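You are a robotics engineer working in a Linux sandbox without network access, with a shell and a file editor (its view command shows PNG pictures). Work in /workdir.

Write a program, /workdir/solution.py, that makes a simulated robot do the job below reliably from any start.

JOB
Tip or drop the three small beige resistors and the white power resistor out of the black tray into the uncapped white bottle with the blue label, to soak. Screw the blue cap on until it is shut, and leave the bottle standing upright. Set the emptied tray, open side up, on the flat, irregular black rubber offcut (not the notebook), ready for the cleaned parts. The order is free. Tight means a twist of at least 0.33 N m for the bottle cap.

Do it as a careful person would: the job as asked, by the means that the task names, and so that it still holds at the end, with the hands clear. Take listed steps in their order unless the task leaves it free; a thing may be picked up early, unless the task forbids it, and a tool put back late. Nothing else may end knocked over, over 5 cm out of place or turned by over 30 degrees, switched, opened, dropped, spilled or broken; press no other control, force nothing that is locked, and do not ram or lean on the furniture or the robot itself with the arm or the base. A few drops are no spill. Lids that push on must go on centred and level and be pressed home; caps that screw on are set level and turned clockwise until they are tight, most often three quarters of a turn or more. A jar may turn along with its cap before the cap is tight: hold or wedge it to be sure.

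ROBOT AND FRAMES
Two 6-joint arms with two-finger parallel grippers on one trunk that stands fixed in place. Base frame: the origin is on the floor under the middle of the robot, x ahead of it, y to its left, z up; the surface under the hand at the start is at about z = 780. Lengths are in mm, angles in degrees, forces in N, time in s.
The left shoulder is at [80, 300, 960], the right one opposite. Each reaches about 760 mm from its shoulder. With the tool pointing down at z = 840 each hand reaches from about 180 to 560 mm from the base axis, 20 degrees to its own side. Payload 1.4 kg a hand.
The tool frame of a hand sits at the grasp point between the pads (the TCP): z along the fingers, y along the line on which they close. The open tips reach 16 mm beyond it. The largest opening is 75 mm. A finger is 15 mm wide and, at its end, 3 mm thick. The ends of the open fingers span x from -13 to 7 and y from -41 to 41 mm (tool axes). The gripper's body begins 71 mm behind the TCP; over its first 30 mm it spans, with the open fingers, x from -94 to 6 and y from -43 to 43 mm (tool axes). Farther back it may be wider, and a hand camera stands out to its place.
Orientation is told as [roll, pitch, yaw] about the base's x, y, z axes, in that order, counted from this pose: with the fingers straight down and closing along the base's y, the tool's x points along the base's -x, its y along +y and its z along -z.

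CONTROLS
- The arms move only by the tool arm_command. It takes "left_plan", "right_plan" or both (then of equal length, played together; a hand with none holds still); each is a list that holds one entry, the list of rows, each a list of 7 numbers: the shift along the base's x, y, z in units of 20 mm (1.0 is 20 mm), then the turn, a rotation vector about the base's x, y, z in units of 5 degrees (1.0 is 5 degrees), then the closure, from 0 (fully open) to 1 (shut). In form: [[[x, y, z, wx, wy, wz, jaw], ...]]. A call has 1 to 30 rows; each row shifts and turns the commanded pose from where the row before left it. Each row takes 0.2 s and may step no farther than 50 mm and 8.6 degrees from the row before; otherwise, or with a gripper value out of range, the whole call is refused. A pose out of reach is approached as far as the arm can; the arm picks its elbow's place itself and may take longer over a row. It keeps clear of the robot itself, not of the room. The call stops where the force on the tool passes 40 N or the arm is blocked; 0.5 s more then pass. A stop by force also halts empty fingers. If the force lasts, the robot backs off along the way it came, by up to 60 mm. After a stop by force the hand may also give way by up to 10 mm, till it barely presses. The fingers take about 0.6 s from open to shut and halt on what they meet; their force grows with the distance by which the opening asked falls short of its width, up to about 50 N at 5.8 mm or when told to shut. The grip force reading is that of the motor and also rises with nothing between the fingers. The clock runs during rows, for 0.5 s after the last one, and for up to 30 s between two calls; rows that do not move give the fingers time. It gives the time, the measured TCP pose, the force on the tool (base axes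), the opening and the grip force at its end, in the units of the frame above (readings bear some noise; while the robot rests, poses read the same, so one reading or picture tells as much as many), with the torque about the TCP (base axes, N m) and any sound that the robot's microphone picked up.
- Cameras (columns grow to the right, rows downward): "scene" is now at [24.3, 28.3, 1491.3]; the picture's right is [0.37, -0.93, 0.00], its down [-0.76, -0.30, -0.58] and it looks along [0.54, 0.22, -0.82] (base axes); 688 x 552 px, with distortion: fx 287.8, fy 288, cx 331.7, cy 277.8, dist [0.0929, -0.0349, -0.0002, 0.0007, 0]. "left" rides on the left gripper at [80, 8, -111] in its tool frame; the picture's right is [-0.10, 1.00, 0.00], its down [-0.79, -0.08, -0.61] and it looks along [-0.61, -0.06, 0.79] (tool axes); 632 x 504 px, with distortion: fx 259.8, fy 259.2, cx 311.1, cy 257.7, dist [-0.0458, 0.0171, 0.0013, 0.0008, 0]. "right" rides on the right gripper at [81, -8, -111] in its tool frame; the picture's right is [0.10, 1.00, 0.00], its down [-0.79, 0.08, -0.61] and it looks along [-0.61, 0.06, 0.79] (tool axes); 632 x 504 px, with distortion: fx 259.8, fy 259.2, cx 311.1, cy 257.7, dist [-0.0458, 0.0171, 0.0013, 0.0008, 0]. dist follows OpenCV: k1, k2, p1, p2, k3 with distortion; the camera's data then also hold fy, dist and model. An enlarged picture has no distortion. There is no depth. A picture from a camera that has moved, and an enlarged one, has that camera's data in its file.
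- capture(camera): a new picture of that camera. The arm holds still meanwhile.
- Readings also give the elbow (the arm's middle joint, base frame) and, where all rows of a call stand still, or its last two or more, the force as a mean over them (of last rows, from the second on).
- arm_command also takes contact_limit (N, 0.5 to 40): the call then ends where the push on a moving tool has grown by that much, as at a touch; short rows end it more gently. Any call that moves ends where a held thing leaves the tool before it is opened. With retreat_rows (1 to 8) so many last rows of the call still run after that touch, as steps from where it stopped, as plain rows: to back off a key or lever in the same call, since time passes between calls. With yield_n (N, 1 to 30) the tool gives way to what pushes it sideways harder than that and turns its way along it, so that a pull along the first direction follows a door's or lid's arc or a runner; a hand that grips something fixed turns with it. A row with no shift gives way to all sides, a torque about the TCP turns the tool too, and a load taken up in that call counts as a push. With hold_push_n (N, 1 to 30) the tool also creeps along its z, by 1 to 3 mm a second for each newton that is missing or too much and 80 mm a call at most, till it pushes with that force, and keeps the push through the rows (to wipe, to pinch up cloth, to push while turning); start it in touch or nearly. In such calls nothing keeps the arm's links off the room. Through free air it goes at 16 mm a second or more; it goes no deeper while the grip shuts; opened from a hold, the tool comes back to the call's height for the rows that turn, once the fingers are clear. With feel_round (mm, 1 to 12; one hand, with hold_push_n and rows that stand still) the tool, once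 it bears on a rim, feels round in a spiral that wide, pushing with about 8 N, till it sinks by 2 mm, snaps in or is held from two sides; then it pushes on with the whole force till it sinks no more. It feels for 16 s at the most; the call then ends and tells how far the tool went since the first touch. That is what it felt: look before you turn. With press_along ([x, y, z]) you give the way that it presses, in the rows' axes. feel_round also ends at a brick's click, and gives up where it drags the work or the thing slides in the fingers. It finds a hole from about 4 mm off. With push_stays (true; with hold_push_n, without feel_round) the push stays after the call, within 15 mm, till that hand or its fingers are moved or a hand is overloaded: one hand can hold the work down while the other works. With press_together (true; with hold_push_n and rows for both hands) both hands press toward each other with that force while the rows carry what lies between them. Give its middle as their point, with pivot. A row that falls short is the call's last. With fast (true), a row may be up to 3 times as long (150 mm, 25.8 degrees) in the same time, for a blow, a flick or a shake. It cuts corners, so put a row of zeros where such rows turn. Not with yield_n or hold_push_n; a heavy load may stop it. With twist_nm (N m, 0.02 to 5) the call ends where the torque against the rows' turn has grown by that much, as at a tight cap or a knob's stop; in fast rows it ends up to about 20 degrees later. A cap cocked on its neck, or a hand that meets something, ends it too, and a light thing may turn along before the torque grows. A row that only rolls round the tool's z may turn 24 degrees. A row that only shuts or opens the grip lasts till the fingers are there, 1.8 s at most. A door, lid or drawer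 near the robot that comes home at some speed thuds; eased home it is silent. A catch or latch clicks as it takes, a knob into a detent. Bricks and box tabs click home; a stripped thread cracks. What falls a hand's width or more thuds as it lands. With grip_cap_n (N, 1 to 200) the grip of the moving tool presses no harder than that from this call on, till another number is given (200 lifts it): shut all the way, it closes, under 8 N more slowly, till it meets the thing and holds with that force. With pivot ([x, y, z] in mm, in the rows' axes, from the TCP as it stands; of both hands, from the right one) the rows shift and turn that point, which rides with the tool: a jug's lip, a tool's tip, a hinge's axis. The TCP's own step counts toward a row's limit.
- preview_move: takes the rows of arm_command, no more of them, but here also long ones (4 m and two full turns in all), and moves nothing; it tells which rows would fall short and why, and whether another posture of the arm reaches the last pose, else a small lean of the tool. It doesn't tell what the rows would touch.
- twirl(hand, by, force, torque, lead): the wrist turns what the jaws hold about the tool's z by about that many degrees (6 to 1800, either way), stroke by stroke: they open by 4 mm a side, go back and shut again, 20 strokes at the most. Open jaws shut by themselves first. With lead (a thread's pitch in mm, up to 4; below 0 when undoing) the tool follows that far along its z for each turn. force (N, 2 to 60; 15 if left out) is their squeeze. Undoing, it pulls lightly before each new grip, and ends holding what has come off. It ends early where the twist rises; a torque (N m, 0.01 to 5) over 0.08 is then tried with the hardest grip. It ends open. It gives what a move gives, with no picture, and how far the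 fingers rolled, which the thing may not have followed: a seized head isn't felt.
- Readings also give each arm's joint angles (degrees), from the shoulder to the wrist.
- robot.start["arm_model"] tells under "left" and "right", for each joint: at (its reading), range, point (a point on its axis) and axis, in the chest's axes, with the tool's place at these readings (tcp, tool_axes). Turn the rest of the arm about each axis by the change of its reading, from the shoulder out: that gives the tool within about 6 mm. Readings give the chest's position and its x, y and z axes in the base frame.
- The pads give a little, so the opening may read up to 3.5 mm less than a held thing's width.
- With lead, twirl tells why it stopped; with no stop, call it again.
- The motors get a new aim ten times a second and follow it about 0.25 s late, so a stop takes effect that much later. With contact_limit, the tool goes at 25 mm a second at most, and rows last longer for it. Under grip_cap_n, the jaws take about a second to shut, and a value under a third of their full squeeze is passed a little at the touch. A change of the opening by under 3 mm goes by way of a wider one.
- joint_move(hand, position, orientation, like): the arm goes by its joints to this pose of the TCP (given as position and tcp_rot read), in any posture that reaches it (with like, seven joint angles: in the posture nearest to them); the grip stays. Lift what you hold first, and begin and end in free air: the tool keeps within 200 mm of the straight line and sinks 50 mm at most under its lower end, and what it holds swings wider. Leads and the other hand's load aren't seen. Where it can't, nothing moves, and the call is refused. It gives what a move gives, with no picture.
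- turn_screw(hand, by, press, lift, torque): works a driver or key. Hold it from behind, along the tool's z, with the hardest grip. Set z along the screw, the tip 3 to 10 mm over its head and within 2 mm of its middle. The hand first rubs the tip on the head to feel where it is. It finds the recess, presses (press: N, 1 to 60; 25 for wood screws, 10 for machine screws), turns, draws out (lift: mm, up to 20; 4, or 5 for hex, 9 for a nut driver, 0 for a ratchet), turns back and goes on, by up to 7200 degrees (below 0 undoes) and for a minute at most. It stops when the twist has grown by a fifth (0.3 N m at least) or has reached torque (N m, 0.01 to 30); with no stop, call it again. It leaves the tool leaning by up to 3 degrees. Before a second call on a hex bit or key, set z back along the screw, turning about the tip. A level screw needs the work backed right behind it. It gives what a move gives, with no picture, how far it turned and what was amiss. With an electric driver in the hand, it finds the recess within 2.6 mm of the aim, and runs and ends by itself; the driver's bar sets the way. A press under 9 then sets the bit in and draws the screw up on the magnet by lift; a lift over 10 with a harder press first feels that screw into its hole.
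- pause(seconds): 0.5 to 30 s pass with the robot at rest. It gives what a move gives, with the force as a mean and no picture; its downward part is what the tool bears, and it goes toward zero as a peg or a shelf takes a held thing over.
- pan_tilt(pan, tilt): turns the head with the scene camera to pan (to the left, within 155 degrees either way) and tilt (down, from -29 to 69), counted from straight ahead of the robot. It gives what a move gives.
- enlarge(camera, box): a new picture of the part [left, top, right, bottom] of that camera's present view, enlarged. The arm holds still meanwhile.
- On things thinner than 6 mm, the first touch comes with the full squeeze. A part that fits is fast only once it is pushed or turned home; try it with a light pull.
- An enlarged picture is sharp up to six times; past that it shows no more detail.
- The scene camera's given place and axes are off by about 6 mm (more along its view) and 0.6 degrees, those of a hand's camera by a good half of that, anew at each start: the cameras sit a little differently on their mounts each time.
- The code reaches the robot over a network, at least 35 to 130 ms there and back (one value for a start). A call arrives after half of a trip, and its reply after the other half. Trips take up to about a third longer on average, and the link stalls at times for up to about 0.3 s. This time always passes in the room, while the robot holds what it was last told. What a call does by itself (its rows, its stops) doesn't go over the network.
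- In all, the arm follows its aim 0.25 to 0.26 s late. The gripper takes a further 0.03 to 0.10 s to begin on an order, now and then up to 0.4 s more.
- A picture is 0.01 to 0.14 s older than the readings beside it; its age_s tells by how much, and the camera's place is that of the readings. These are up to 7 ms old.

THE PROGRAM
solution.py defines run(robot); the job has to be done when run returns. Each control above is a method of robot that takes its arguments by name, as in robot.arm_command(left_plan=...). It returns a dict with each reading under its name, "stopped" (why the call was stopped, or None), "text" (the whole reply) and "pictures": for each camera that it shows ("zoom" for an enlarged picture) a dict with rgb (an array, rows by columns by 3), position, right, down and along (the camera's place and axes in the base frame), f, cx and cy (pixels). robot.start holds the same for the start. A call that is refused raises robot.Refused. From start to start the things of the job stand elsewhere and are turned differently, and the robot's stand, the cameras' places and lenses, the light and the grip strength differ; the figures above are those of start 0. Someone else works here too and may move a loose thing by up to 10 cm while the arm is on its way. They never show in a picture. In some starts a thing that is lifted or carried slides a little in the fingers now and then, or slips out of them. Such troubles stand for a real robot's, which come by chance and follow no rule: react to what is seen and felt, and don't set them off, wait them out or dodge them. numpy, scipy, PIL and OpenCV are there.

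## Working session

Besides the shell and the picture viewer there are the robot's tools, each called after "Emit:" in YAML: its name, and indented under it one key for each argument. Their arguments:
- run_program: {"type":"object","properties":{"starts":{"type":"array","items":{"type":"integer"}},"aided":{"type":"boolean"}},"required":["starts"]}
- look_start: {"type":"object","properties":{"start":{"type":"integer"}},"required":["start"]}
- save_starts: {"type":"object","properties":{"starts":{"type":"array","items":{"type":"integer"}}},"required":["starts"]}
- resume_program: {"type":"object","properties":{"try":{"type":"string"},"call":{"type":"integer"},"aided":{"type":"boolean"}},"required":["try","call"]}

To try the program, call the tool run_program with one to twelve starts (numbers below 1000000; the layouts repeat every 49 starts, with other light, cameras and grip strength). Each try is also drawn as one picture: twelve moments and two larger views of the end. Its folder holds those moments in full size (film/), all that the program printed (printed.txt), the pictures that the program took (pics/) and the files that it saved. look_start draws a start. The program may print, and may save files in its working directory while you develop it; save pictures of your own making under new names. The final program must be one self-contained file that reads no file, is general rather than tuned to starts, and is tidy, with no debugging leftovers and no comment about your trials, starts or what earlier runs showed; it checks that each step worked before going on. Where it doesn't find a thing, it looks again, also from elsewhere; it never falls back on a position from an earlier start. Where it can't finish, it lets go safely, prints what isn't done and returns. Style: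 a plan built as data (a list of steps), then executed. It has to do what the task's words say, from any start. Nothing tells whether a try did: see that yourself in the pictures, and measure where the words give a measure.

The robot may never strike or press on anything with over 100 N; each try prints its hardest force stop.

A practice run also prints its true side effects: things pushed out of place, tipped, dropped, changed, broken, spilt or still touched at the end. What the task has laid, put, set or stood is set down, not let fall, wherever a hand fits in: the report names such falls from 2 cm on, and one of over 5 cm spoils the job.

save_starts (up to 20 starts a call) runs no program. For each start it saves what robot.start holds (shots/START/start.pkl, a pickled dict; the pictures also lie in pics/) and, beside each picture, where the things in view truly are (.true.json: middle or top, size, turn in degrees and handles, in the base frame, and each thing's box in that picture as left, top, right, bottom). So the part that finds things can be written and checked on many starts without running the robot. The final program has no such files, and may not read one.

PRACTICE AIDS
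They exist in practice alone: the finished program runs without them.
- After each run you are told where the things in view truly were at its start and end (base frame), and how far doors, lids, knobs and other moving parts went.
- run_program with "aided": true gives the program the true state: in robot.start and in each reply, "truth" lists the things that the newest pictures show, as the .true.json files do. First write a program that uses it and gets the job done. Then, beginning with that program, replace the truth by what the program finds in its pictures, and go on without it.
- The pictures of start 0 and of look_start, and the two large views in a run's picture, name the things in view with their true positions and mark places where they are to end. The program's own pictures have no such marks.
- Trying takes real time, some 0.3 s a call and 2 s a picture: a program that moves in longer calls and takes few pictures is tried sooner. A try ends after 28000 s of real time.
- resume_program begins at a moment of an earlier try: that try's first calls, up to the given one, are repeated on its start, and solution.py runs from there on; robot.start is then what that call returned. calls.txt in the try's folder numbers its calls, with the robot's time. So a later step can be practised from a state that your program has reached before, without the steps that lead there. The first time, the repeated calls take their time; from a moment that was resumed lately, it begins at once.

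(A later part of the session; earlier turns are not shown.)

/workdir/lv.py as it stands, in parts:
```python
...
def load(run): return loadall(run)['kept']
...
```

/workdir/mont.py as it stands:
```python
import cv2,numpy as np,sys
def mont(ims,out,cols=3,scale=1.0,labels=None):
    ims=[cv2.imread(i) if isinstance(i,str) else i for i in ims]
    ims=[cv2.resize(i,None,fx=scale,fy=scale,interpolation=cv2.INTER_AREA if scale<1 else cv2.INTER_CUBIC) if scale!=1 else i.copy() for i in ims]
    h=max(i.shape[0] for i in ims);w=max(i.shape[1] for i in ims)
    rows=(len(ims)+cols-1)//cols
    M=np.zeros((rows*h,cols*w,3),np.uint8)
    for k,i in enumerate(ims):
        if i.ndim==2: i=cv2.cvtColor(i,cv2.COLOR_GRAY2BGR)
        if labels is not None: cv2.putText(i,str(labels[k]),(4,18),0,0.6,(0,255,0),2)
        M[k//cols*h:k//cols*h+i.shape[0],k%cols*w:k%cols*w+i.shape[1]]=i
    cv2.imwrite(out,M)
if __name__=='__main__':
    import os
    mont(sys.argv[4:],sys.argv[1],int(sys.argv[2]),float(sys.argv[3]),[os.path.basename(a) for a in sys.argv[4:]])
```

```bash
cd /workdir && cat src/40_arm.py src/50_cell.py
```

```text
# ---------------------------------------------------------------- the robot

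FULL_OPENING = 75.0
TIP_Z = 16.0
TIP_CORNER = np.array([5.2, 1.8, TIP_Z])  # a fingertip's foremost point in its camera; y counts from the pad
FINGER = np.array([[x, y, z] for z, xs, ys in [(16.6, (6, -10.5), (-0.3, 4.0)), (0, (8, -14), (-0.3, 9)),
                                               (-58, (9, -84), (-0.3, 31))] for x in xs for y in ys])
GRIPPER_BODY = np.array([[x, y, z] for x in (8, -96) for y in (-70, 70) for z in (-66, -101)])
FINGER_BALLS = np.array([[-3, 2, 9, 7], [-4, 3, -5, 10], [-8, 5, -22, 15], [-12, 12, -45, 20],
                         [-35, 8, -38, 16], [-62, 12, -60, 22], [-35, 12, -62, 22]], float)
HAND_BALLS = np.array([[-18, 25, -84, 27], [-18, -25, -84, 27], [-70, 25, -84, 27], [-70, -25, -84, 27],
                       [-48, 0, -120, 40], [-44, 0, -166, 42], [-90, 0, -166, 40],
                       [88, 0, -120, 26], [50, 0, -125, 14], [15, 0, -125, 14]], float)
FRICTION_LAG = np.array([0.15, 0.7, 0.5, 0.2, 0.2, 0.4])
JOINT_SCATTER = 0.15
JOINT_CHOICES = np.array(list(np.ndindex(*[2] * 6)))[1:]


def eased(count, ramp):
    """Shares of a way at which the rows end, slower at both ends."""
    pace = np.minimum(ramp, np.minimum(np.arange(1, count + 1), np.arange(count, 0, -1)))
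    return np.cumsum(pace) / pace.sum()


def balls_at(hand, q, opening):
    """Balls that fill the fingers (first), the hand and the arm: centres for each posture, and radii."""
    links = links_at(hand, np.atleast_2d(q))
    finger = FINGER_BALLS + [0, opening / 2, 0, 0]
    balls = np.vstack([finger, finger * [1, -1, 1, 1], HAND_BALLS])
    on_hand = links.p[:, None] + balls[:, :3] @ links.R.transpose(0, 2, 1)
    on_arm = np.stack([links.pitch + share * (links.elbow - links.pitch) for share in np.linspace(0, 1, 5)], 1)
    return np.concatenate([on_hand, on_arm], 1), np.r_[balls[:, 3], [55.0] * 5]


def fingertip_in(view, tip):
    """The pixel of the dark finger's foremost point; the view and the tip are given in the tool's frame."""
    grey = blur(view.rgb.mean(-1), 0.8)
    middle = view.project(tip)
    near = cv2.circle(np.zeros(grey.shape, np.uint8), middle.astype(int).tolist(), 75, 1, -1) > 0
    finger, behind = np.percentile(grey[near], [2, 50])
    if behind < 1.6 * finger + 15:
        return None
    pixels = max(blobs(near & (grey < (finger + behind) / 2), 1), key=len)[:, ::-1]
    rays = view.rays(pixels)
    lead = view.focal[0] * np.arctan2(rays[:, 0], rays[:, 2])
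    apex = pixels[lead > lead.max() - 2].mean(0)
    pointed = 120 < np.sum(lead > lead.max() - 20) < 650
    return apex if pointed and np.linalg.norm(apex - middle) < 62 else None


class Rig:
    """The robot with its latest readings and its head camera."""

    def __init__(self, robot):
        self.robot = robot
        self.state = dict(robot.start)
        self.lenses = {name: View(picture) for name, picture in robot.start.get("pictures", {}).items()}

    def call(self, control, **arguments):
        try:
            reply = getattr(self.robot, control)(**arguments)
        except self.robot.Refused as refusal:
            raise Failed(f"{control} was refused: {refusal}") from refusal
        self.state.update(reply)
        return reply

    def wait(self, seconds):
        return self.call("pause", seconds=seconds)

    def capture(self, camera):
        self.lenses[camera] = View(self.call("capture", camera=camera)["pictures"][camera])
        return self.lenses[camera]

    def enlarge(self, camera, pixels):
        """An enlarged picture that takes in these pixels of the camera's view."""
        size = self.lenses[camera].size
        low, high = np.clip([pixels.min(0), pixels.max(0)], 0, size)
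        half = size / 2 * np.clip(((high - low) / size).max(), 1 / 6, 0.8)
        middle = np.clip((low + high) / 2, half, size - half)
        box = [int(edge) for edge in np.r_[middle - half, middle + half]]
        return View(self.call("enlarge", camera=camera, box=box)["pictures"]["zoom"])


class Arm:
    """One arm, moved in true poses; `aim` is its commanded pose as the robot itself reckons it."""

    def __init__(self, rig, name):
        self.rig, self.name = rig, name
        self.errors = ArmErrors(name)
        self.aim, self.aim_known = self.reading(), True
        self.opening = min(self.width(), FULL_OPENING)
        self.droop = np.zeros(6)
        self.mount = None

    def reads(self, what):
        return np.array(self.rig.state[f"{self.name}_{what}"], float)

    def reading(self):
        turned = Rotation.from_euler("xyz", self.reads("tcp_rot"), degrees=True).as_matrix()
        return Pose(self.reads("position"), turned @ TOOL_DOWN)

    def pose(self):
        return self.errors.true(self.reading())

    def posture(self):
        return joints_for(self.name, self.aim)

    def angles(self):
        return joints_for(self.name, self.reading())

    def width(self):
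        return float(self.reads("gripper_width"))

    def slack(self, *poses):
        """The least angle that any joint has left at these poses."""
        return min(joint_slack(self.errors.joints(pose, rounds=0)) for pose in poses)

    def play(self, aims, **options):
        """Runs through the aims; tells why the robot stopped early, or None."""
        closure, rows = float(np.clip(1 - self.opening / FULL_OPENING, 0, 1)), []
        before, late_aim = self.angles(), joints_for(self.name, [self.aim, *aims][-5:][0])
        for aim in aims:
            row = self.aim.way_to(aim) / np.repeat([20, 5], 3)
            parts = int(max(np.linalg.norm(row[:3]) / 2.4, np.linalg.norm(row[3:]) / 1.68)) + 1
            rows += [[*(row / parts).tolist(), closure]] * parts
            self.aim = aim
        for first in range(0, len(rows), 30):
            reply = self.rig.call("arm_command", **{f"{self.name}_plan": [rows[first:first + 30]]}, **options)
            why = reply["stopped"] or ("it fell short" if "out of reach" in reply["text"] else None)
            if why:
                self.aim, self.aim_known = self.reading(), False
                return why
        sense = np.sign(self.posture() - late_aim)
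        droop = np.clip(self.posture() - self.angles() - sense * FRICTION_LAG, -1.5, 1.5)
        self.droop += 0.6 * (droop - self.droop) * ((self.angles() - before) * sense > 0.2)
        return None

    def must_play(self, aims, **options):
        why = self.play(aims, **options)
        if why:
            raise Failed(f"the {self.name} hand was stopped: {why}")

    def aims_for(self, poses):
        """Aims that take the tool through true poses: each moving joint is led by its lag."""
        aim, at, aims = self.posture(), self.angles(), []
        for q in map(self.errors.joints, poses):
            moving = abs(q - at) > 0.15
            aim, at = np.where(moving, q + self.droop + np.sign(q - at) * FRICTION_LAG, aim), np.where(moving, q, at)
            aims.append(pose_at(self.name, aim))
        return aims

    def go(self, pose, step=12.0, **options):
        """Moves in a straight line and slows down at its end."""
        start = self.pose()
        way = start.way_to(pose)
        count = int(max(np.linalg.norm(way[:3]), 3 * np.linalg.norm(way[3:])) / step) + 3
        if self.slack(pose) < 1.5:
            raise Failed(f"the {self.name} arm does not reach {pose.p.round()}")
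        self.must_play(self.aims_for([start.part_way(pose, share) for share in eased(count, 3)]), **options)
        note("   go", self.pose().way_to(pose))

    def sweep(self, postures, step=36.0):
        """Moves through joint postures, easing in and out."""
        corners = [self.posture(), *postures]
        q = np.vstack([np.linspace(a, b, 40) for a, b in zip(corners, corners[1:])])
        links = links_at(self.name, q)
        rows = np.max([np.linalg.norm(np.diff(links.p, axis=0), axis=1) / step,
                       np.linalg.norm(turn_between(links.R[:-1], links.R[1:]), axis=1) / 7.5,
                       abs(np.diff(q, axis=0)).max(1) / 8.0], 0)
        along = np.r_[0, np.cumsum(rows + 1e-9)]
        marks = eased(int(along[-1]) + 5, 5) * along[-1]
        self.must_play([pose_at(self.name, at) for at in np.array([np.interp(marks, along, j) for j in q.T]).T])

    def settle(self, pose, across=0.7, height=0.7, tries=6):
        """Trims the tool onto a pose. Every joint that moves adds scatter, so it moves only those that pay."""
        weights = 1 / np.array([across, across, height, 1.2, 1.2, 1.2])
        for _ in range(tries):
            way = self.pose().way_to(pose) * weights
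            note("   settle", way / weights)
            if np.linalg.norm(way) < 1.2:
                return True
            q = self.angles()
            levers = np.array([pose_at(self.name, q).way_to(pose_at(self.name, q + one)) for one in np.eye(6)]) * weights
            trims = np.array([np.linalg.pinv((levers * moving[:, None]).T) @ way * moving for moving in JOINT_CHOICES])
            left = ((trims @ levers - way) ** 2).sum(1) + JOINT_CHOICES @ ((JOINT_SCATTER * levers) ** 2).sum(1)
            trim = trims[left.argmin()]
            sense = np.sign(trim)
            slack = (0.8 * FRICTION_LAG - sense * (self.posture() - self.droop - q)).clip(0, 2 * FRICTION_LAG)
            self.must_play([pose_at(self.name, self.posture() + 0.9 * trim + sense * slack)])
        return np.linalg.norm(self.pose().way_to(pose) * weights) < 1.2

    def jaws(self, opening, **options):
        self.opening = opening
        self.play([self.aim], **options)

    def seen(self, view):
        """A picture of this hand's camera, put at its true pose and with the gripper marked."""
        on_tool = view.placed(self.mount)
        finger = FINGER + [0, self.width() / 2, 0]
        parts = [hull_mask(view.rgb.shape, on_tool.project(part)) for part in (finger, finger * [1, -1, 1], GRIPPER_BODY)]
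        on_tool.covered = np.any(parts, 0).astype(np.uint8)
        return on_tool.placed(self.pose() @ self.mount)

    def close_up(self, points):
        lens = self.rig.lenses[self.name].placed(self.pose() @ self.mount)
        return self.seen(self.rig.enlarge(self.name, lens.project(points)))



    def find_fingertips(self, stated):
        """The camera's mount that puts both fingertips where it sees them, or None against a dark background."""
        tips = (TIP_CORNER + [0, self.width() / 2, 0]) * [[1, -1, 1], [1, 1, 1]]
        view = self.rig.enlarge(self.name, self.rig.lenses[self.name].placed(stated).project(tips * [1, 1.5, 1])).placed(stated)
        keep("tips", view, hand=self.name, width=self.width())
        found = [fingertip_in(view, tip) for tip in tips]
        if any(pixel is None for pixel in found):
            return None

        def mount(u):
            return stated.moved(6.0 * u[:3], 0.35 * u[3:])

        fit = least_squares(lambda u: np.r_[(view.placed(mount(u)).project(tips) - found).ravel() / 0.5, u], np.zeros(6))
        note("tips", self.name, fit.x, fit.cost)
        return mount(fit.x) if fit.cost < 12 else None
# ---------------------------------------------------------------- looking and getting about

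HEAD = dict(pan=-10, tilt=60)
TUCKED = np.array([0.0, 0.0, 85.0, 60.0, 90.0, 0.0])
PARKED = np.array([-95.0, -10.0, 90.0, 40.0, 90.0, 0.0])
FACING_WALL = np.array([0.0, -10.0, 90.0, 30.0, 90.0, 0.0])
LEAST_SUPPORT = {"tray": 0.8, "bottle": 0.5, "cap": 0.7, "small resistor": 0.6, "power resistor": 0.6}


def swung(posture, swing):
    return np.r_[swing, posture[1:]]


def surroundings(shape, pose, margin):
    return pose.at(shape.corners + margin * unit(shape.corners - shape.corners.mean(0)))


class Cell:
    """The robot at its bench: what it knows of the things there, and how it sees and moves among them."""

    def __init__(self, robot):
        self.rig = Rig(robot)
        self.arms = {name: Arm(self.rig, name) for name in SIDE}
        self.bench = None
        self.head_error = 0.0
        self.places = {}

    def other(self, arm):
        return self.arms["left" if arm.name == "right" else "right"]

    def clearance(self, arm, postures, low_things=True):
        """The room that the arm has left at each posture."""
        centres, radii = balls_at(arm.name, postures, arm.width())
        gaps = [centres[..., 2] - BENCH_Z - TRAY_HEIGHT - 15] if low_things else []
        if "bottle" in self.places:
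            gaps.append(BOTTLE.gap(self.places["bottle"].local(centres)))
        other = self.other(arm)
        theirs, their_radii = balls_at(other.name, joints_for(other.name, other.pose()), other.width())
        gaps.append((np.linalg.norm(centres[:, :, None] - theirs[0], axis=-1) - their_radii).min(-1))
        return (np.min(gaps, 0) - radii).min(1)

    def route(self, arm, goal):
        """Postures that lead to the goal with room to spare; tries ever wider detours."""
        start, draw = arm.posture(), np.random.default_rng(1)
        best, least = None, np.inf
        for k in range(250):
            size = min(k / 60, 1.5)
            detours = size * (draw.normal(size=(2, 6)) * [8, 12, 12, 15, 5, 10] + [0, -16, 0, 8, 0, 0])
            corners = [start, start + detours[0], goal + detours[1], goal]
            q = np.vstack([np.linspace(a, b, n) for a, b, n in zip(corners, corners[1:], (10, 40, 10))])
            if k and min(map(joint_slack, corners[1:3])) < 3:
                continue
            q += arm.errors.joint_errors(q, arm.errors.values)
            room = self.clearance(arm, q)
            gone = np.r_[0, np.cumsum(np.linalg.norm(np.diff(links_at(arm.name, q).p, axis=0), axis=1))]
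            wanted = np.minimum(35, np.minimum(room[0] + 0.2 * gone, room[-1] + 0.2 * (gone[-1] - gone)) - 3)
            if (wanted - room).max() < least:
                best, least = corners[1:], (wanted - room).max()
            if least <= 0:
                break
        note("   route", arm.name, k, least, goal)
        if least > 12:
            raise Failed(f"the {arm.name} arm has no free way to where it is needed")
        return best

    def travel(self, arm, pose, step=36.0):
        goal = arm.errors.joints(pose)
        if joint_slack(goal) < 0.5:
            raise Failed(f"the {arm.name} arm does not reach {pose.p.round()}")
        arm.sweep(self.route(arm, goal), step)

    def park(self, arm):
        if abs(arm.posture() - PARKED).max() > 5:
            arm.sweep([*self.route(arm, swung(TUCKED, arm.posture()[0])), PARKED])

    def wide_view(self, camera):
        """A camera's whole view at its true pose; a hand's camera also teaches the arm its errors."""
        if camera == "scene":
            view = self.rig.capture(camera)
            return keep("scene", view.placed(view.pose.raised(-self.head_error)))
        arm = self.arms[camera]
        self.rig.wait(0.8)
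        view = arm.seen(self.rig.capture(camera))
        fixed = self.bench.fix(view, 25, [[0, 0, 0]]) if arm.errors.samples else None
        fixed = fixed or self.bench.fix(view, 65, [swing * UP for swing in (0, 3.5, -3.5, 7, -7)])
        if fixed:
            note("   fix", camera, arm.pose().way_to(fixed.pose @ arm.mount.inverse()))
            arm.errors.learn(arm.reading(), fixed.pose @ arm.mount.inverse())
        else:
            note("   NO FIX")
        return keep("wide", fixed or view, tool=arm.pose(), reading=arm.reading(), hand=camera, fixed=bool(fixed))

    def close_view(self, camera, points):
        if camera != "scene":
            return self.arms[camera].close_up(points)
        lens = self.rig.lenses[camera]
        view = self.rig.enlarge(camera, lens.placed(lens.pose.raised(-self.head_error)).project(points))
        return view.placed(view.pose.raised(-self.head_error))

    def examine(self, camera, shape, guess, doubt, free_height=0.5):
        """The pose of a thing that rests within about `doubt` mm of the guess, or None."""
        view = self.close_view(camera, surroundings(shape, guess, 8 + doubt))
        reach = min(doubt, 0.25 * np.ptp(shape.corners, axis=0)[:2].min() + 1)
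        starts = [guess] + [guess.moved(shift) for shift in ring(0.7 * doubt, 0, 6)]
        best = Fit(guess, 0.0)
        for start in starts:
            fit = fit_outline(view, shape, start, [doubt, doubt, free_height, 0.2, 0.2, 0 if shape.is_round else 5], reach)
            best = max(best, fit, key=lambda each: each.support)
            if best.support > 0.93:
                break
        note("   examine", camera, shape.name, guess.way_to(best.pose), best.support)
        keep(shape.name, view, fit=best.pose, support=best.support, camera=camera)
        return best.pose if best.support > LEAST_SUPPORT[shape.name] else None

    def spot(self, camera, shape):
        """Seeks a thing in all of a camera's present view."""
        view = self.wide_view(camera)
        guesses = [guess for guess in GUESSES[shape.name](view) if self.bench.read(self.bench.near_top, guess.p)]
        last = self.places.get(shape.name, Pose([350, 0, BENCH_Z]))
        for guess in sorted(guesses, key=lambda each: apart(each.p, last.p))[:5]:
            pose = self.examine(camera, shape, guess, 12)
            if pose:
                return pose
        return None

    def lookouts(self, arm, target):
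        """High poses from which a hand's camera sees the target and the bench around it."""
        base = arm_base(arm.name)
        heading = bearing(target - base)
        return [Pose(base + radius * toward(heading + aside) + 40 * UP, tool(heading + turned, lean))
                for radius, aside, turned, lean in [(390, 0, 0, 15), (430, -18, 25, 25), (430, 18, -25, 25)]]

    def find(self, shape):
        """Looks for a thing from the head, then from both hands."""
        for arm in self.arms.values():
            self.park(arm)
        pose = self.spot("scene", shape)
        target = self.places.get(shape.name, self.places.get("bottle", Pose([480, 0, BENCH_Z]))).p
        for arm in sorted(self.arms.values(), key=lambda each: apart(arm_base(each.name), target)):
            for lookout in self.lookouts(arm, target):
                if pose is None:
                    self.travel(arm, lookout)
                    pose = self.spot(arm.name, shape)
            self.park(arm)
        if pose is None:
            raise Failed(f"the {shape.name} is not to be seen")
        self.places[shape.name] = pose
        note("found", shape.name, pose)
        return pose

    def look_at(self, arm, shape, guess, doubt):
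        self.wide_view(arm.name)
        pose = self.examine(arm.name, shape, guess, doubt)
        if pose is None:
            raise Failed(f"the {shape.name} is no longer seen where it was")
        return pose

    def room_at(self, arm, *poses):
        return self.clearance(arm, [joints_for(arm.name, pose) for pose in poses], low_things=False).min()

    def take(self, arm, shape, pose, grip, depth, width):
        """Comes down on a thing, looking twice on the way, and shuts on it; `grip` is the tool's pose on the thing."""
        self.travel(arm, (pose @ grip).raised(depth + 35))
        pose = self.look_at(arm, shape, pose, 10)
        arm.go((pose @ grip).raised(depth + 6))
        arm.settle((pose @ grip).raised(depth + 6), 1.5, 2.0, tries=3)
        pose = self.look_at(arm, shape, pose, 4)
        arm.settle((pose @ grip).raised(depth + 6), 1.0, 2.0, tries=3)
        arm.go((pose @ grip).raised(1.0), step=5)
        arm.settle(pose @ grip, 1.0, 0.8, tries=4)
        if np.linalg.norm(arm.pose().p - (pose @ grip).p) > 3.5:
            raise Failed(f"the fingers did not get down beside the {shape.name}")
        arm.jaws(0, grip_cap_n=40)
        note("gripped", shape.name, arm.width(), arm.reads("grip_force"), arm.pose().way_to(pose @ grip))
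        if abs(arm.width() + 1 - width) > 2:
            raise Failed(f"the fingers shut to {arm.width():.0f} mm instead of holding the {shape.name}")
        return pose

    def clear_the_view(self):
        self.rig.call("pan_tilt", **HEAD)
        for arm in self.arms.values():
            arm.go(arm.pose().raised(95))
            arm.sweep([swung(TUCKED, arm.posture()[0]), PARKED])

    def map_bench(self):
        """Maps the bench; the tray's known size tells how far the head camera's height is off."""
        self.wide_view("scene")
        tiles = [keep("map", self.close_view("scene", [x, y, BENCH_Z] + rounded_box(140, 185, 0, 1)))
                 for x, y in [(200, -500), (430, -330), (430, 0), (430, 330), (660, -330), (660, 0), (660, 330)]]
        self.bench = Bench(tiles)
        tray = self.spot("scene", TRAY)
        tray = tray and self.examine("scene", TRAY, tray, 12, free_height=20)
        if tray:
            error = tray.p[2] - BENCH_Z
            self.head_error += error
            self.bench = Bench([tile.placed(tile.pose.raised(-error)) for tile in tiles])

    def calibrate(self, name):
        """Finds where the hand's camera sits against its fingers, and a first measure of the arm's errors."""
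        arm, mounts = self.arms[name], []
        for swing in (-45, -20, 0, 20, -70, -95):
            arm.sweep([swung(FACING_WALL, swing)])
            self.rig.wait(0.8)
            mount = arm.find_fingertips(arm.reading().inverse() @ self.rig.capture(name).pose)
            if mount and any(np.linalg.norm(mount.local(TIP_CORNER) - each.local(TIP_CORNER)) < 0.8 for each in mounts):
                arm.mount = mount
                break
            mounts += [mount] if mount else []
        else:
            raise Failed(f"the {name} camera does not make out its fingertips")
        target = min(self.places.values(), key=lambda each: apart(each.p, arm_base(name))).p
        for lookout in self.lookouts(arm, target):
            self.travel(arm, lookout)
            self.wide_view(name)
        self.park(arm)
        if not arm.errors.samples:
            raise Failed(f"the {name} camera does not recognise the bench")
```

```bash
cd /workdir && cat src/60_resistors.py src/x6.py src/x8.py src/dev.py b.sh
```

```text
# ---------------------------------------------------------------- the resistors

def resistor_grips(kind, pose):
    """Both upright grips across a lying resistor; more of it sticks out on the camera's side."""
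    floor = pose.p - kind.side / 2 * UP
    behind = max(16 - kind.body / 2, -2)
    return [Pose(floor + (TIP_Z + 1.0) * UP + behind * toward(heading), tool(heading)) for heading in (pose.yaw, pose.yaw + 180)]


def pick_resistor(cell, arm, kind, pose):
    arm.jaws(kind.side + 11)
    for height, doubt in ((45, 8), (14, 3)):
        grip = max(resistor_grips(kind, pose), key=lambda each: arm.slack(each, each.raised(45)))
        if height > 20:
            cell.travel(arm, grip.raised(height))
        else:
            arm.go(grip.raised(height), step=10)
            arm.settle(grip.raised(height), 1.5, 2.0, tries=3)
        cell.wide_view(arm.name)
        pose = cell.examine(arm.name, kind, pose, doubt)
        if pose is None:
            raise Failed(f"the {kind.name} is no longer where it lay")
    grip = min(resistor_grips(kind, pose), key=lambda each: abs(wrap(each.yaw - grip.yaw)))
    arm.settle(grip.raised(14), 1.0, 2.0, tries=3)
    arm.go(grip.raised(0.5), step=5)
    arm.settle(grip, 1.0, 0.7, tries=4)
    arm.jaws(0, grip_cap_n=40)
    arm.rig.wait(0.5)
    note("gripped", arm.width(), arm.reads("grip_force"))
    held = grip.inverse() @ pose
    arm.go(grip.raised(30), step=8)
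    arm.rig.wait(0.8)
    held = resistor_in_hand(arm, kind, held)
    return held


def resistor_in_hand(arm, kind, held):
    view = arm.close_up(surroundings(kind, arm.pose() @ held, 12)).placed(arm.mount)
    fit = fit_outline(view, kind, held, [3, 0.5, 3, 0.5, 8, 0.5], 3)
    note("   in hand", arm.width(), fit.pose.p, held.way_to(fit.pose), fit.support)
    keep("held", view, fit=fit.pose, support=fit.support, shape=kind.name)
    return fit.pose if fit.support > 0.5 else held


def bottle_from_side(cell, arm, bottle, doubt):
    arm.rig.wait(0.8)
    view = arm.close_up(bottle.at(np.vstack([ring(36 + doubt, 55), ring(20 + doubt, 150 + doubt)])))
    fit = fit_outline(view, BOTTLE, bottle, [doubt] * 3 + [1.0, 1.0, 0.01], doubt)
    note("   side", fit.pose.at([0, 0, 145]) - bottle.at([0, 0, 145]), bottle.way_to(fit.pose)[3:], fit.support)
    keep("bottle", view, fit=fit.pose, support=fit.support)
    return fit.pose


def drop_resistor(cell, arm, kind, held):
    bottle = cell.places["bottle"]
    heading = bearing(bottle.p - arm_base(arm.name))

    def over_mouth(height):
        axis = held.R[:, 0] * np.sign(held.R[0, 0])
        end = held.p + axis * kind.body / 2
        R = bottle.R @ tool(heading - bottle.yaw, 90) @ about(1, np.degrees(np.arctan2(axis[2], axis[0])))
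        return Pose(bottle.at([0, 0, Bottle.HEIGHT + height]) - R @ end, R)

    def compare():
        T = truth("alcohol bottle")
        for t in truth(kind.name):
            if t["centre"][2] > 900 and T:
                true = (np.array(t["centre"]) - T[0]["centre"] - [0, 0, 73]) @ about(2, heading)
                seen = (bottle.local(arm.pose().at(held.p)) - [0, 0, 145]) @ about(2, heading - bottle.yaw)
                note("COMPARE", kind.name, "true", true, "true-seen", true - seen, t["tilt"])

    cell.travel(arm, over_mouth(35).moved(-45 * toward(heading)), step=25)
    bottle = bottle_from_side(cell, arm, bottle, 12)
    arm.go(over_mouth(18), step=10)
    for height in (14, 3):
        for _ in range(5):
            bottle = bottle_from_side(cell, arm, bottle, 5)
            if height > 10:
                held = resistor_in_hand(arm, kind, held)
            note("off", arm.pose().way_to(over_mouth(height)))
            compare()
            if apart(arm.pose().p, over_mouth(height).p) < (2.5 if height > 10 else 1.0):
                break
            arm.settle(over_mouth(height), 0.6, 1.5)
        arm.go(over_mouth(3 if height > 10 else -6), step=5)
    arm.settle(over_mouth(-6), 1.5, 1.5, tries=2)
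    bottle = bottle_from_side(cell, arm, bottle, 4)
    note("off in", arm.pose().way_to(over_mouth(-6)), arm.width())
    compare()
    keep("head", cell.close_view("scene", bottle.at(ring(40, 145))))
    arm.jaws(kind.side + 11)
    arm.rig.wait(0.5)
    tnote("resistor")
    arm.go(arm.pose().moved(30 * UP), step=10)
    arm.go(arm.pose().moved(-50 * toward(heading)))


def run(robot):
    cell=Cell(robot); cell.clear_the_view(); cell.map_bench()
    cell.find(TRAY); cell.find(BOTTLE)
    cell.calibrate('right'); arm=cell.arms['right']
    tray=cell.find(TRAY)
    R=resistors_in(keep('res',cell.close_view('scene',surroundings(TRAY,tray,10))),tray)
    for kind,pose in R:
        held=pick_resistor(cell,arm,kind,pose)
        drop_resistor(cell,arm,kind,held)
    cell.park(arm); cell.wide_view('scene')
def run(robot):
    cell=Cell(robot); cell.clear_the_view(); cell.map_bench(); rig=cell.rig
    bottle=cell.find(BOTTLE); cap=cell.find(CAP)
    cell.calibrate('right'); cell.calibrate('left'); arm=cell.arms['left']; hold=cell.arms['right']
    arm.jaws(45)
    best=None
    for lean in (0,10,20,30):
        for h in range(0,360,15):
            R=tool(h,lean); g=Pose(cap.p+UP*(2+16*np.cos(np.radians(lean))+5*np.sin(np.radians(lean)))-toward(h)*(2+8*np.sin(np.radians(lean))),R)
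            sl=arm.slack(g,g.raised(50))
            if sl<6: continue
            sc=min(cell.room_at(arm,g,g.raised(25),g.raised(50)),25)+.3*min(sl,25)-.4*lean
            if best is None or sc>best[0]: best=(sc,g,lean,h)
    note('best',best)
    _,g,lean,h=best
    grip=cap.inverse()@g
    cap=cell.take(arm,CAP,cap,grip,14,31)
    held=arm.pose().inverse()@cap; held.p[1]=0
    arm.go(arm.pose().raised(50))
    def in_hand(held):
        view = arm.close_up(surroundings(CAP, arm.pose() @ held, 10)).placed(arm.mount)
        fit = fit_outline(view, CAP, held, [2, 0.5, 1, 0.5, 3, 0], 3)
        note("   in hand", arm.width(), fit.pose.p, held.way_to(fit.pose), fit.support)
        keep("held", view, fit=fit.pose, support=fit.support, shape='cap'); return fit.pose
    rig.wait(.8); held=in_hand(held)
    over=lambda z,yaw: Pose(bottle.at([0,0,145+z]),about(2,yaw))@held.inverse()
    yaw=max(range(0,360,10),key=lambda y: arm.slack(over(40,y),over(-10,y)))
    cell.travel(arm,over(35,yaw),25)
    bottle=cell.look_at(arm,BOTTLE,bottle,8)
    arm.go(over(12,yaw)); 
    def compare():
        T={t['name']:np.array(t['centre']) for t in truth('bottle')}
        true=T['bottle cap']-T['alcohol bottle']-[0,0,80]; seen=arm.pose().at(held.p)-bottle.at([0,0,145])
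        note('COMPARE true',true,'true-seen',true-seen); tnote('bottle')
    for k in range(4):
        arm.settle(over(5,yaw),.5,1.5)
        cell.wide_view('left'); v=arm.close_up(surroundings(BOTTLE,bottle,8)); v.covered=v.covered|hull_mask(v.rgb.shape,v.project(surroundings(CAP,arm.pose()@held,1.5)))
        f=fit_outline(v,BOTTLE,Pose(bottle.p),[3,3,1,.2,.2,0],3); keep('bottle',v,fit=f.pose,support=f.support); note('bottle',bottle.way_to(f.pose),f.support); bottle=f.pose
        held=in_hand(held); compare()
        if apart(arm.pose().p,over(5,yaw).p)<.8: break
    for z in (0,-4,-8,-12):
        arm.go(over(z,yaw),step=3); note('z',z,arm.pose().way_to(over(0,yaw)),arm.reads('contact_force')); compare()
    keep('head',cell.close_view('scene',bottle.at(ring(50,135))))
    arm.go(arm.pose().raised(.5))
    arm.jaws(46); tnote('bottle'); arm.go(arm.pose().raised(35)); cell.wide_view('left'); keep('seat',arm.close_up(bottle.at(ring(45,130)))); tnote('bottle')
    cell.places['bottle']=bottle
    cell.park(arm)
    hd=bearing(bottle.p-arm_base('right'))
    H=lambda back: Pose(b2.at([0,0,88])-toward(hd)*back+UP*.3*back,tool(hd,72))
    b2=bottle
    cell.travel(hold,H(90))
    for back,doubt in [(90,10),(45,5),(0,4),(0,3)]:
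        hold.go(H(back),step=8); hold.settle(H(back),.8,2,tries=3); rig.wait(.8)
        v=hold.close_up(surroundings(BOTTLE,b2,8)); f=fit_outline(v,CAPPED_BOTTLE,b2,[doubt]*3+[.5,.5,0],doubt); keep('capped',v,fit=f.pose,support=f.support); note('side',b2.way_to(f.pose),f.support); b2=f.pose
    hold.jaws(68); hold.jaws(0,grip_cap_n=6); tnote('bottle'); hold.jaws(0,grip_cap_n=35); note('held',hold.width()); tnote('bottle')
    cell.wide_view('scene'); keep('head',cell.close_view('scene',bottle.at(ring(180,50))))
    S=lambda h,z=0: Pose(bottle.at([0,0,151+z])-toward(h)*1.5,tool(h))
    hs=np.arange(-180,180,10); sl=np.array([arm.slack(S(h),S(h,25)) for h in hs]); rm=np.array([cell.clearance(arm,[joints_for('left',S(h,0))]) for h in hs] if not cell.places.pop('bottle') else [cell.room_at(arm,S(h)) for h in hs]); cell.places['bottle']=bottle
    note('hs',hs); note('slack',sl.round()); note('room',rm.round())
    sc=np.minimum(sl*3,rm); i=max(range(len(hs)-6),key=lambda i:sc[i:i+7].min()); h1,h0=hs[i],hs[i+6]
    cell.travel(arm,S(h0,30)); cell.wide_view('left'); bottle=cell.examine('left',CAPPED_BOTTLE,bottle,4) or bottle
    arm.go(S(h0),step=6)
    note('SCREW')
    for k in range(12):
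        arm.settle(S(h0),.8,1); arm.jaws(0,grip_cap_n=200); note('grip',arm.width(),arm.reads('grip_force'),arm.reads('torque').tolist())
        for h in np.linspace(h0,h1,5)[1:]:
            arm.go(S(h,-1),step=15); note('  T',arm.reads('torque').tolist(),hold.reads('torque').tolist(),'lag',(arm.posture()-arm.angles())[5]); tnote('bottle')
            if abs(arm.reads('torque')[2])>.8: break
        else:
            arm.jaws(45); arm.go(S(h0),step=20); continue
        break
    keep('capped',hold.close_up(bottle.at(ring(50,135))))
    arm.go(arm.pose().moved(0,[0,0,.5])); arm.jaws(48); arm.go(arm.pose().raised(30)); cell.park(arm)
    hold.jaws(75); hold.go(H(80)); cell.wide_view('scene'); tnote('bottle')
import pickle, time as _time
np.set_printoptions(precision=1, suppress=True, linewidth=200)
Pose.__repr__ = lambda s: f"<{s.p} x{s.R[:,0].round(2).tolist()} z{s.R[:,2].round(2).tolist()}>"
_LOG = []
_KEPT = []
def note(*a):
    with open('say.txt', 'a') as f: print(f"[{len(_LOG)}]", *[round(float(x), 2) if isinstance(x, (float, np.floating)) else x for x in a], file=f)
def keep(name, view=None, **extra):
    d = dict(name=name, call=len(_LOG))
    if view is not None: d['view'] = dict(view.__dict__, pose=(view.pose.p, view.pose.R))
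    d.update({k: (('pose', v.p, v.R) if isinstance(v, Pose) else v) for k, v in extra.items()})
    _KEPT.append(d)
    return view
def truth(*names):
    for n, kw, r in reversed(_LOG):
        if 'truth' in r: return [t for t in r['truth'] if any(k in t['name'] for k in names)]
    return []
def tnote(*names): note('   TRUTH', [(t['name'][:7], t['centre'], t['yaw'], t['tilt']) for t in truth(*names)])
class Logged:
    def __init__(s, robot): s._r = robot; s.start = robot.start; s.Refused = robot.Refused
    def __getattr__(s, name):
        def f(**kw):
            r = getattr(s._r, name)(**kw)
            _LOG.append((name, kw, {k: v for k, v in r.items() if k != 'pictures'}))
            if name not in ('capture', 'enlarge'):
                extra = [l for l in r['text'].split('\n') if not l.startswith(('left_', 'right_', 'chest', 'head', 'time', 'left joints', 'right joints'))]
                if extra or r['stopped']: note('  >>', name, r['stopped'], extra)
            return r
        return f
_run = run
def run(robot):
    try: _run(Logged(robot))
    except Exception:
        import traceback; note(traceback.format_exc()); print(traceback.format_exc()[-200:])
    finally: pickle.dump(dict(log=_LOG, kept=_KEPT, truth=robot.start.get('truth')), open('log.pkl', 'wb'))
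#!/bin/sh
cd /workdir; cat src/[1-8]*.py src/${1:-90_plan}.py src/dev.py > solution.py; python -m py_compile solution.py
```

View /workdir/start0/pics/000_scene.png

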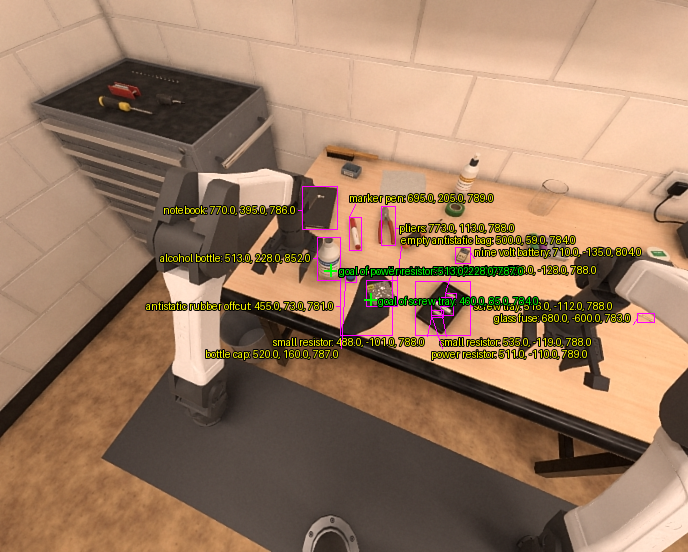

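```bash
cd /workdir && cat start0/pics/000_scene.json | head -50; ls shots/0/pics; cat shots/0/pics/000_scene.true.json | python -c "
import json,sys
d=json.load(sys.stdin)
print(type(d), d.keys() if isinstance(d,dict) else '')
for t in (d if isinstance(d,list) else d.get('things',[])): print(t)
"; ls runs runs/011*; cat lv.py lg.py tr.py
```

```text
{"position": [24.3, 28.3, 1491.3], "right": [0.373, -0.9278, 0.0], "down": [-0.7571, -0.3044, -0.578], "along": [0.5363, 0.2156, -0.816], "f": 287.8, "cx": 331.7, "cy": 277.8, "fy": 288.0, "dist": [0.0929, -0.0349, -0.0002, 0.0007, 0], "model": "radial", "age_s": 0.079}000_left.json
000_left.png
000_left.true.json
000_right.json
000_right.png
000_right.true.json
000_scene.json
000_scene.png
000_scene.true.json
<class 'dict'> dict_keys(['time_s', 'things'])
{'name': 'small resistor', 'centre': [558.0, -128.0, 788.0], 'size': [34.0, 9.0, 9.0], 'yaw': 69.0, 'tilt': 0, 'foot_top_z': [784.0, 793.0], 'box': [445, 293, 456, 300]}
{'name': 'alcohol bottle', 'centre': [513.0, 228.0, 852.0], 'size': [62.0, 62.0, 145.0], 'yaw': -81.0, 'tilt': 0, 'foot_top_z': [780.0, 925.0], 'box': [317, 237, 340, 280]}
{'name': 'small resistor', 'centre': [535.0, -119.0, 788.0], 'size': [34.0, 9.0, 9.0], 'yaw': 69.0, 'tilt': 0, 'foot_top_z': [784.0, 793.0], 'box': [440, 297, 452, 306]}
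{'name': 'small resistor', 'centre': [488.0, -101.0, 788.0], 'size': [34.0, 9.0, 9.0], 'yaw': 69.0, 'tilt': 0, 'foot_top_z': [784.0, 793.0], 'box': [431, 310, 443, 317]}
{'name': 'power resistor', 'centre': [511.0, -110.0, 789.0], 'size': [64.0, 10.0, 10.0], 'yaw': 69.0, 'tilt': 0, 'foot_top_z': [784.0, 794.0], 'box': [431, 301, 453, 315]}
{'name': 'screw tray', 'centre': [516.0, -112.0, 788.0], 'size': [82.0, 150.0, 16.0], 'yaw': 69.0, 'tilt': 0, 'foot_top_z': [780.0, 796.0], 'box': [415, 281, 470, 335]}
{'name': 'antistatic rubber offcut', 'centre': [455.0, 73.0, 781.0], 'size': [112.0, 225.0, 2.0], 'yaw': -90.0, 'tilt': 0, 'foot_top_z': [780.0, 782.0], 'box': [340, 273, 392, 335]}
{'name': 'bottle cap', 'centre': [520.0, 160.0, 787.0], 'size': [31.0, 31.0, 15.0], 'yaw': -90.0, 'tilt': 0, 'foot_top_z': [780.0, 795.0], 'box': [345, 271, 356, 282]}
{'name': 'empty antistatic bag', 'centre': [500.0, 59.0, 784.0], 'size': [70.0, 70.0, 5.0], 'yaw': -52.0, 'tilt': 0, 'foot_top_z': [781.0, 786.0], 'box': [366, 280, 397, 306]}
{'name': 'marker pen', 'centre': [695.0, 205.0, 789.0], 'size': [135.0, 20.0, 18.0], 'yaw': 28.0, 'tilt': 0, 'foot_top_z': [780.0, 798.0], 'box': [349, 217, 361, 250]}
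{'name': 'nine volt battery', 'centre': [710.0, -135.0, 804.0], 'size': [26.0, 17.0, 48.0], 'yaw': -102.0, 'tilt': 0, 'foot_top_z': [780.0, 828.0], 'box': [455, 247, 470, 263]}
{'name': 'notebook', 'centre': [770.0, 395.0, 786.0], 'size': [155.0, 210.0, 13.0], 'yaw': -77.0, 'tilt': 0, 'foot_top_z': [780.0, 793.0], 'box': [302, 186, 337, 229]}
{'name': 'glass fuse', 'centre': [680.0, -600.0, 783.0], 'size': [6.0, 6.0, 32.0], 'yaw': -20.0, 'tilt': 90, 'foot_top_z': [779.0, 787.0], 'box': [637, 313, 654, 322]}
{'name': 'pliers', 'centre': [773.0, 113.0, 788.0], 'size': [173.0, 40.0, 16.0], 'yaw': 18.0, 'tilt': 1, 'foot_top_z': [778.0, 797.0], 'handles': [[732.0, 108.0, 787.0]], 'box': [381, 206, 395, 245]}
runs:
003_start0
004_start0
005_start4
005_start5
005_start6
006_start6
007_start0
007_start16
008_start16
009_start16
009_start6
010_start16
010_start37
011_start37

runs/011_start37:
calls.txt
film
film.png
log.pkl
pics
printed.txt
say.txt
solution.py
import pickle,sys,glob,cv2,os,time
from mont import mont
for _f in sorted(glob.glob('/workdir/src/[1-8]*.py')): exec(compile(open(_f).read(),_f,'exec'))
np.set_printoptions(precision=2,suppress=True,linewidth=200)
Pose.__repr__ = lambda s: f"<{s.p.round(1)} x{s.R[:,0].round(2).tolist()} z{s.R[:,2].round(2).tolist()}>"
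VERB=[False]
def note(*a):
    if VERB[0]: print(*a)
def keep(n,v=None,**k): return v
def rundir(run):
    a=str(run).split('.'); return glob.glob(f'/workdir/runs/{int(a[0]):03d}_'+(f'start{a[1]}' if len(a)>1 else '*'))[0]
def loadall(run):
    D=pickle.load(open(rundir(run)+'/log.pkl','rb'))
    for d in D['kept']:
        for k,v in list(d.items()):
            if isinstance(v,tuple) and len(v)==3 and isinstance(v[0],str) and v[0]=='pose': d[k]=Pose(v[1],v[2])
        if 'view' in d:
            v=View.__new__(View); v.__dict__=d['view']; v.pose=Pose(*v.pose); d['view']=v
    return D
def load(run): return loadall(run)['kept']
def bgr(v,cover=False):
    im=v.rgb[:,:,::-1].copy()
    if cover: cv2.drawContours(im,cv2.findContours(v.covered,1,1)[0],-1,(0,255,255),1)
    return im
SH={s.name:s for s in[TRAY,BOTTLE,CAP,SMALL_RESISTOR,POWER_RESISTOR]};SH['capped']=CAPPED_BOTTLE
if __name__=='__main__':
    L=load(sys.argv[1])
    if len(sys.argv)==2: print(' '.join(f"{i}:{l['name']}" for i,l in enumerate(L)))
    else:
        ks=[int(k) for k in sys.argv[4:]]; ims=[]
        for k in ks:
            im=bgr(L[k]['view'],True)
            for p in L[k].get('marks',[]): cv2.circle(im,tuple(np.rint(p).astype(int).tolist()),1,(0,0,255),-1)
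            if 'fit' in L[k]:
                v=L[k]['view'];sh=SH[L[k].get('shape',L[k]['name'])];P=L[k]['fit']
                for p in v.project(P.at(sh.edges(P.local(v.pose.p)).points)): cv2.circle(im,tuple(np.rint(np.clip(p,-999,2000)*16).astype(int).tolist()),10,(0,0,255),-1,cv2.LINE_AA,4)
            ims.append(im)
        mont(ims,'v/a.png',int(sys.argv[2]),float(sys.argv[3]),[f"{k} {L[k]['name']} {round(L[k].get('support',0),2) or ''}" for k in ks])
from lv import *
D=loadall(sys.argv[1]);h=sys.argv[2]
for i in range(int(sys.argv[3])-1,min(int(sys.argv[4]),len(D['log']))):
    n,kw,r=D['log'][i]
    if h+'_position' in r:
        rows=np.array(kw[h+'_plan'][0]) if h+'_plan' in kw else None
        print(i+1,n[:5],'' if rows is None else (rows[:,:6].sum(0)*[20,20,20,5,5,5]).round(1).tolist(),r[h+'_position'],r[h+'_tcp_rot'],'F',r[h+'_contact_force'],'T',r[h+'_torque'],r[h+'_gripper_width'],*([r.get(h+'_joint angles')] if len(sys.argv)>5 else []))
    if 'truth' in r: print('    ',i+1,[(t['name'][:7],t['centre'],t['tilt']) for t in r['truth'] if any(k in t['name'] for k in os.environ.get('T','xx').split(','))])
import json,glob,pickle
def truth(s):
    T={}
    for c in ['scene','left','right']:
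        for t in json.load(open(f'/workdir/shots/{s}/pics/000_{c}.true.json'))['things']:
            T.setdefault((t['name'],tuple(t['centre'])),t)
    return list(T.values())
def start(s): return pickle.load(open(f'/workdir/shots/{s}/start.pkl','rb'))
```

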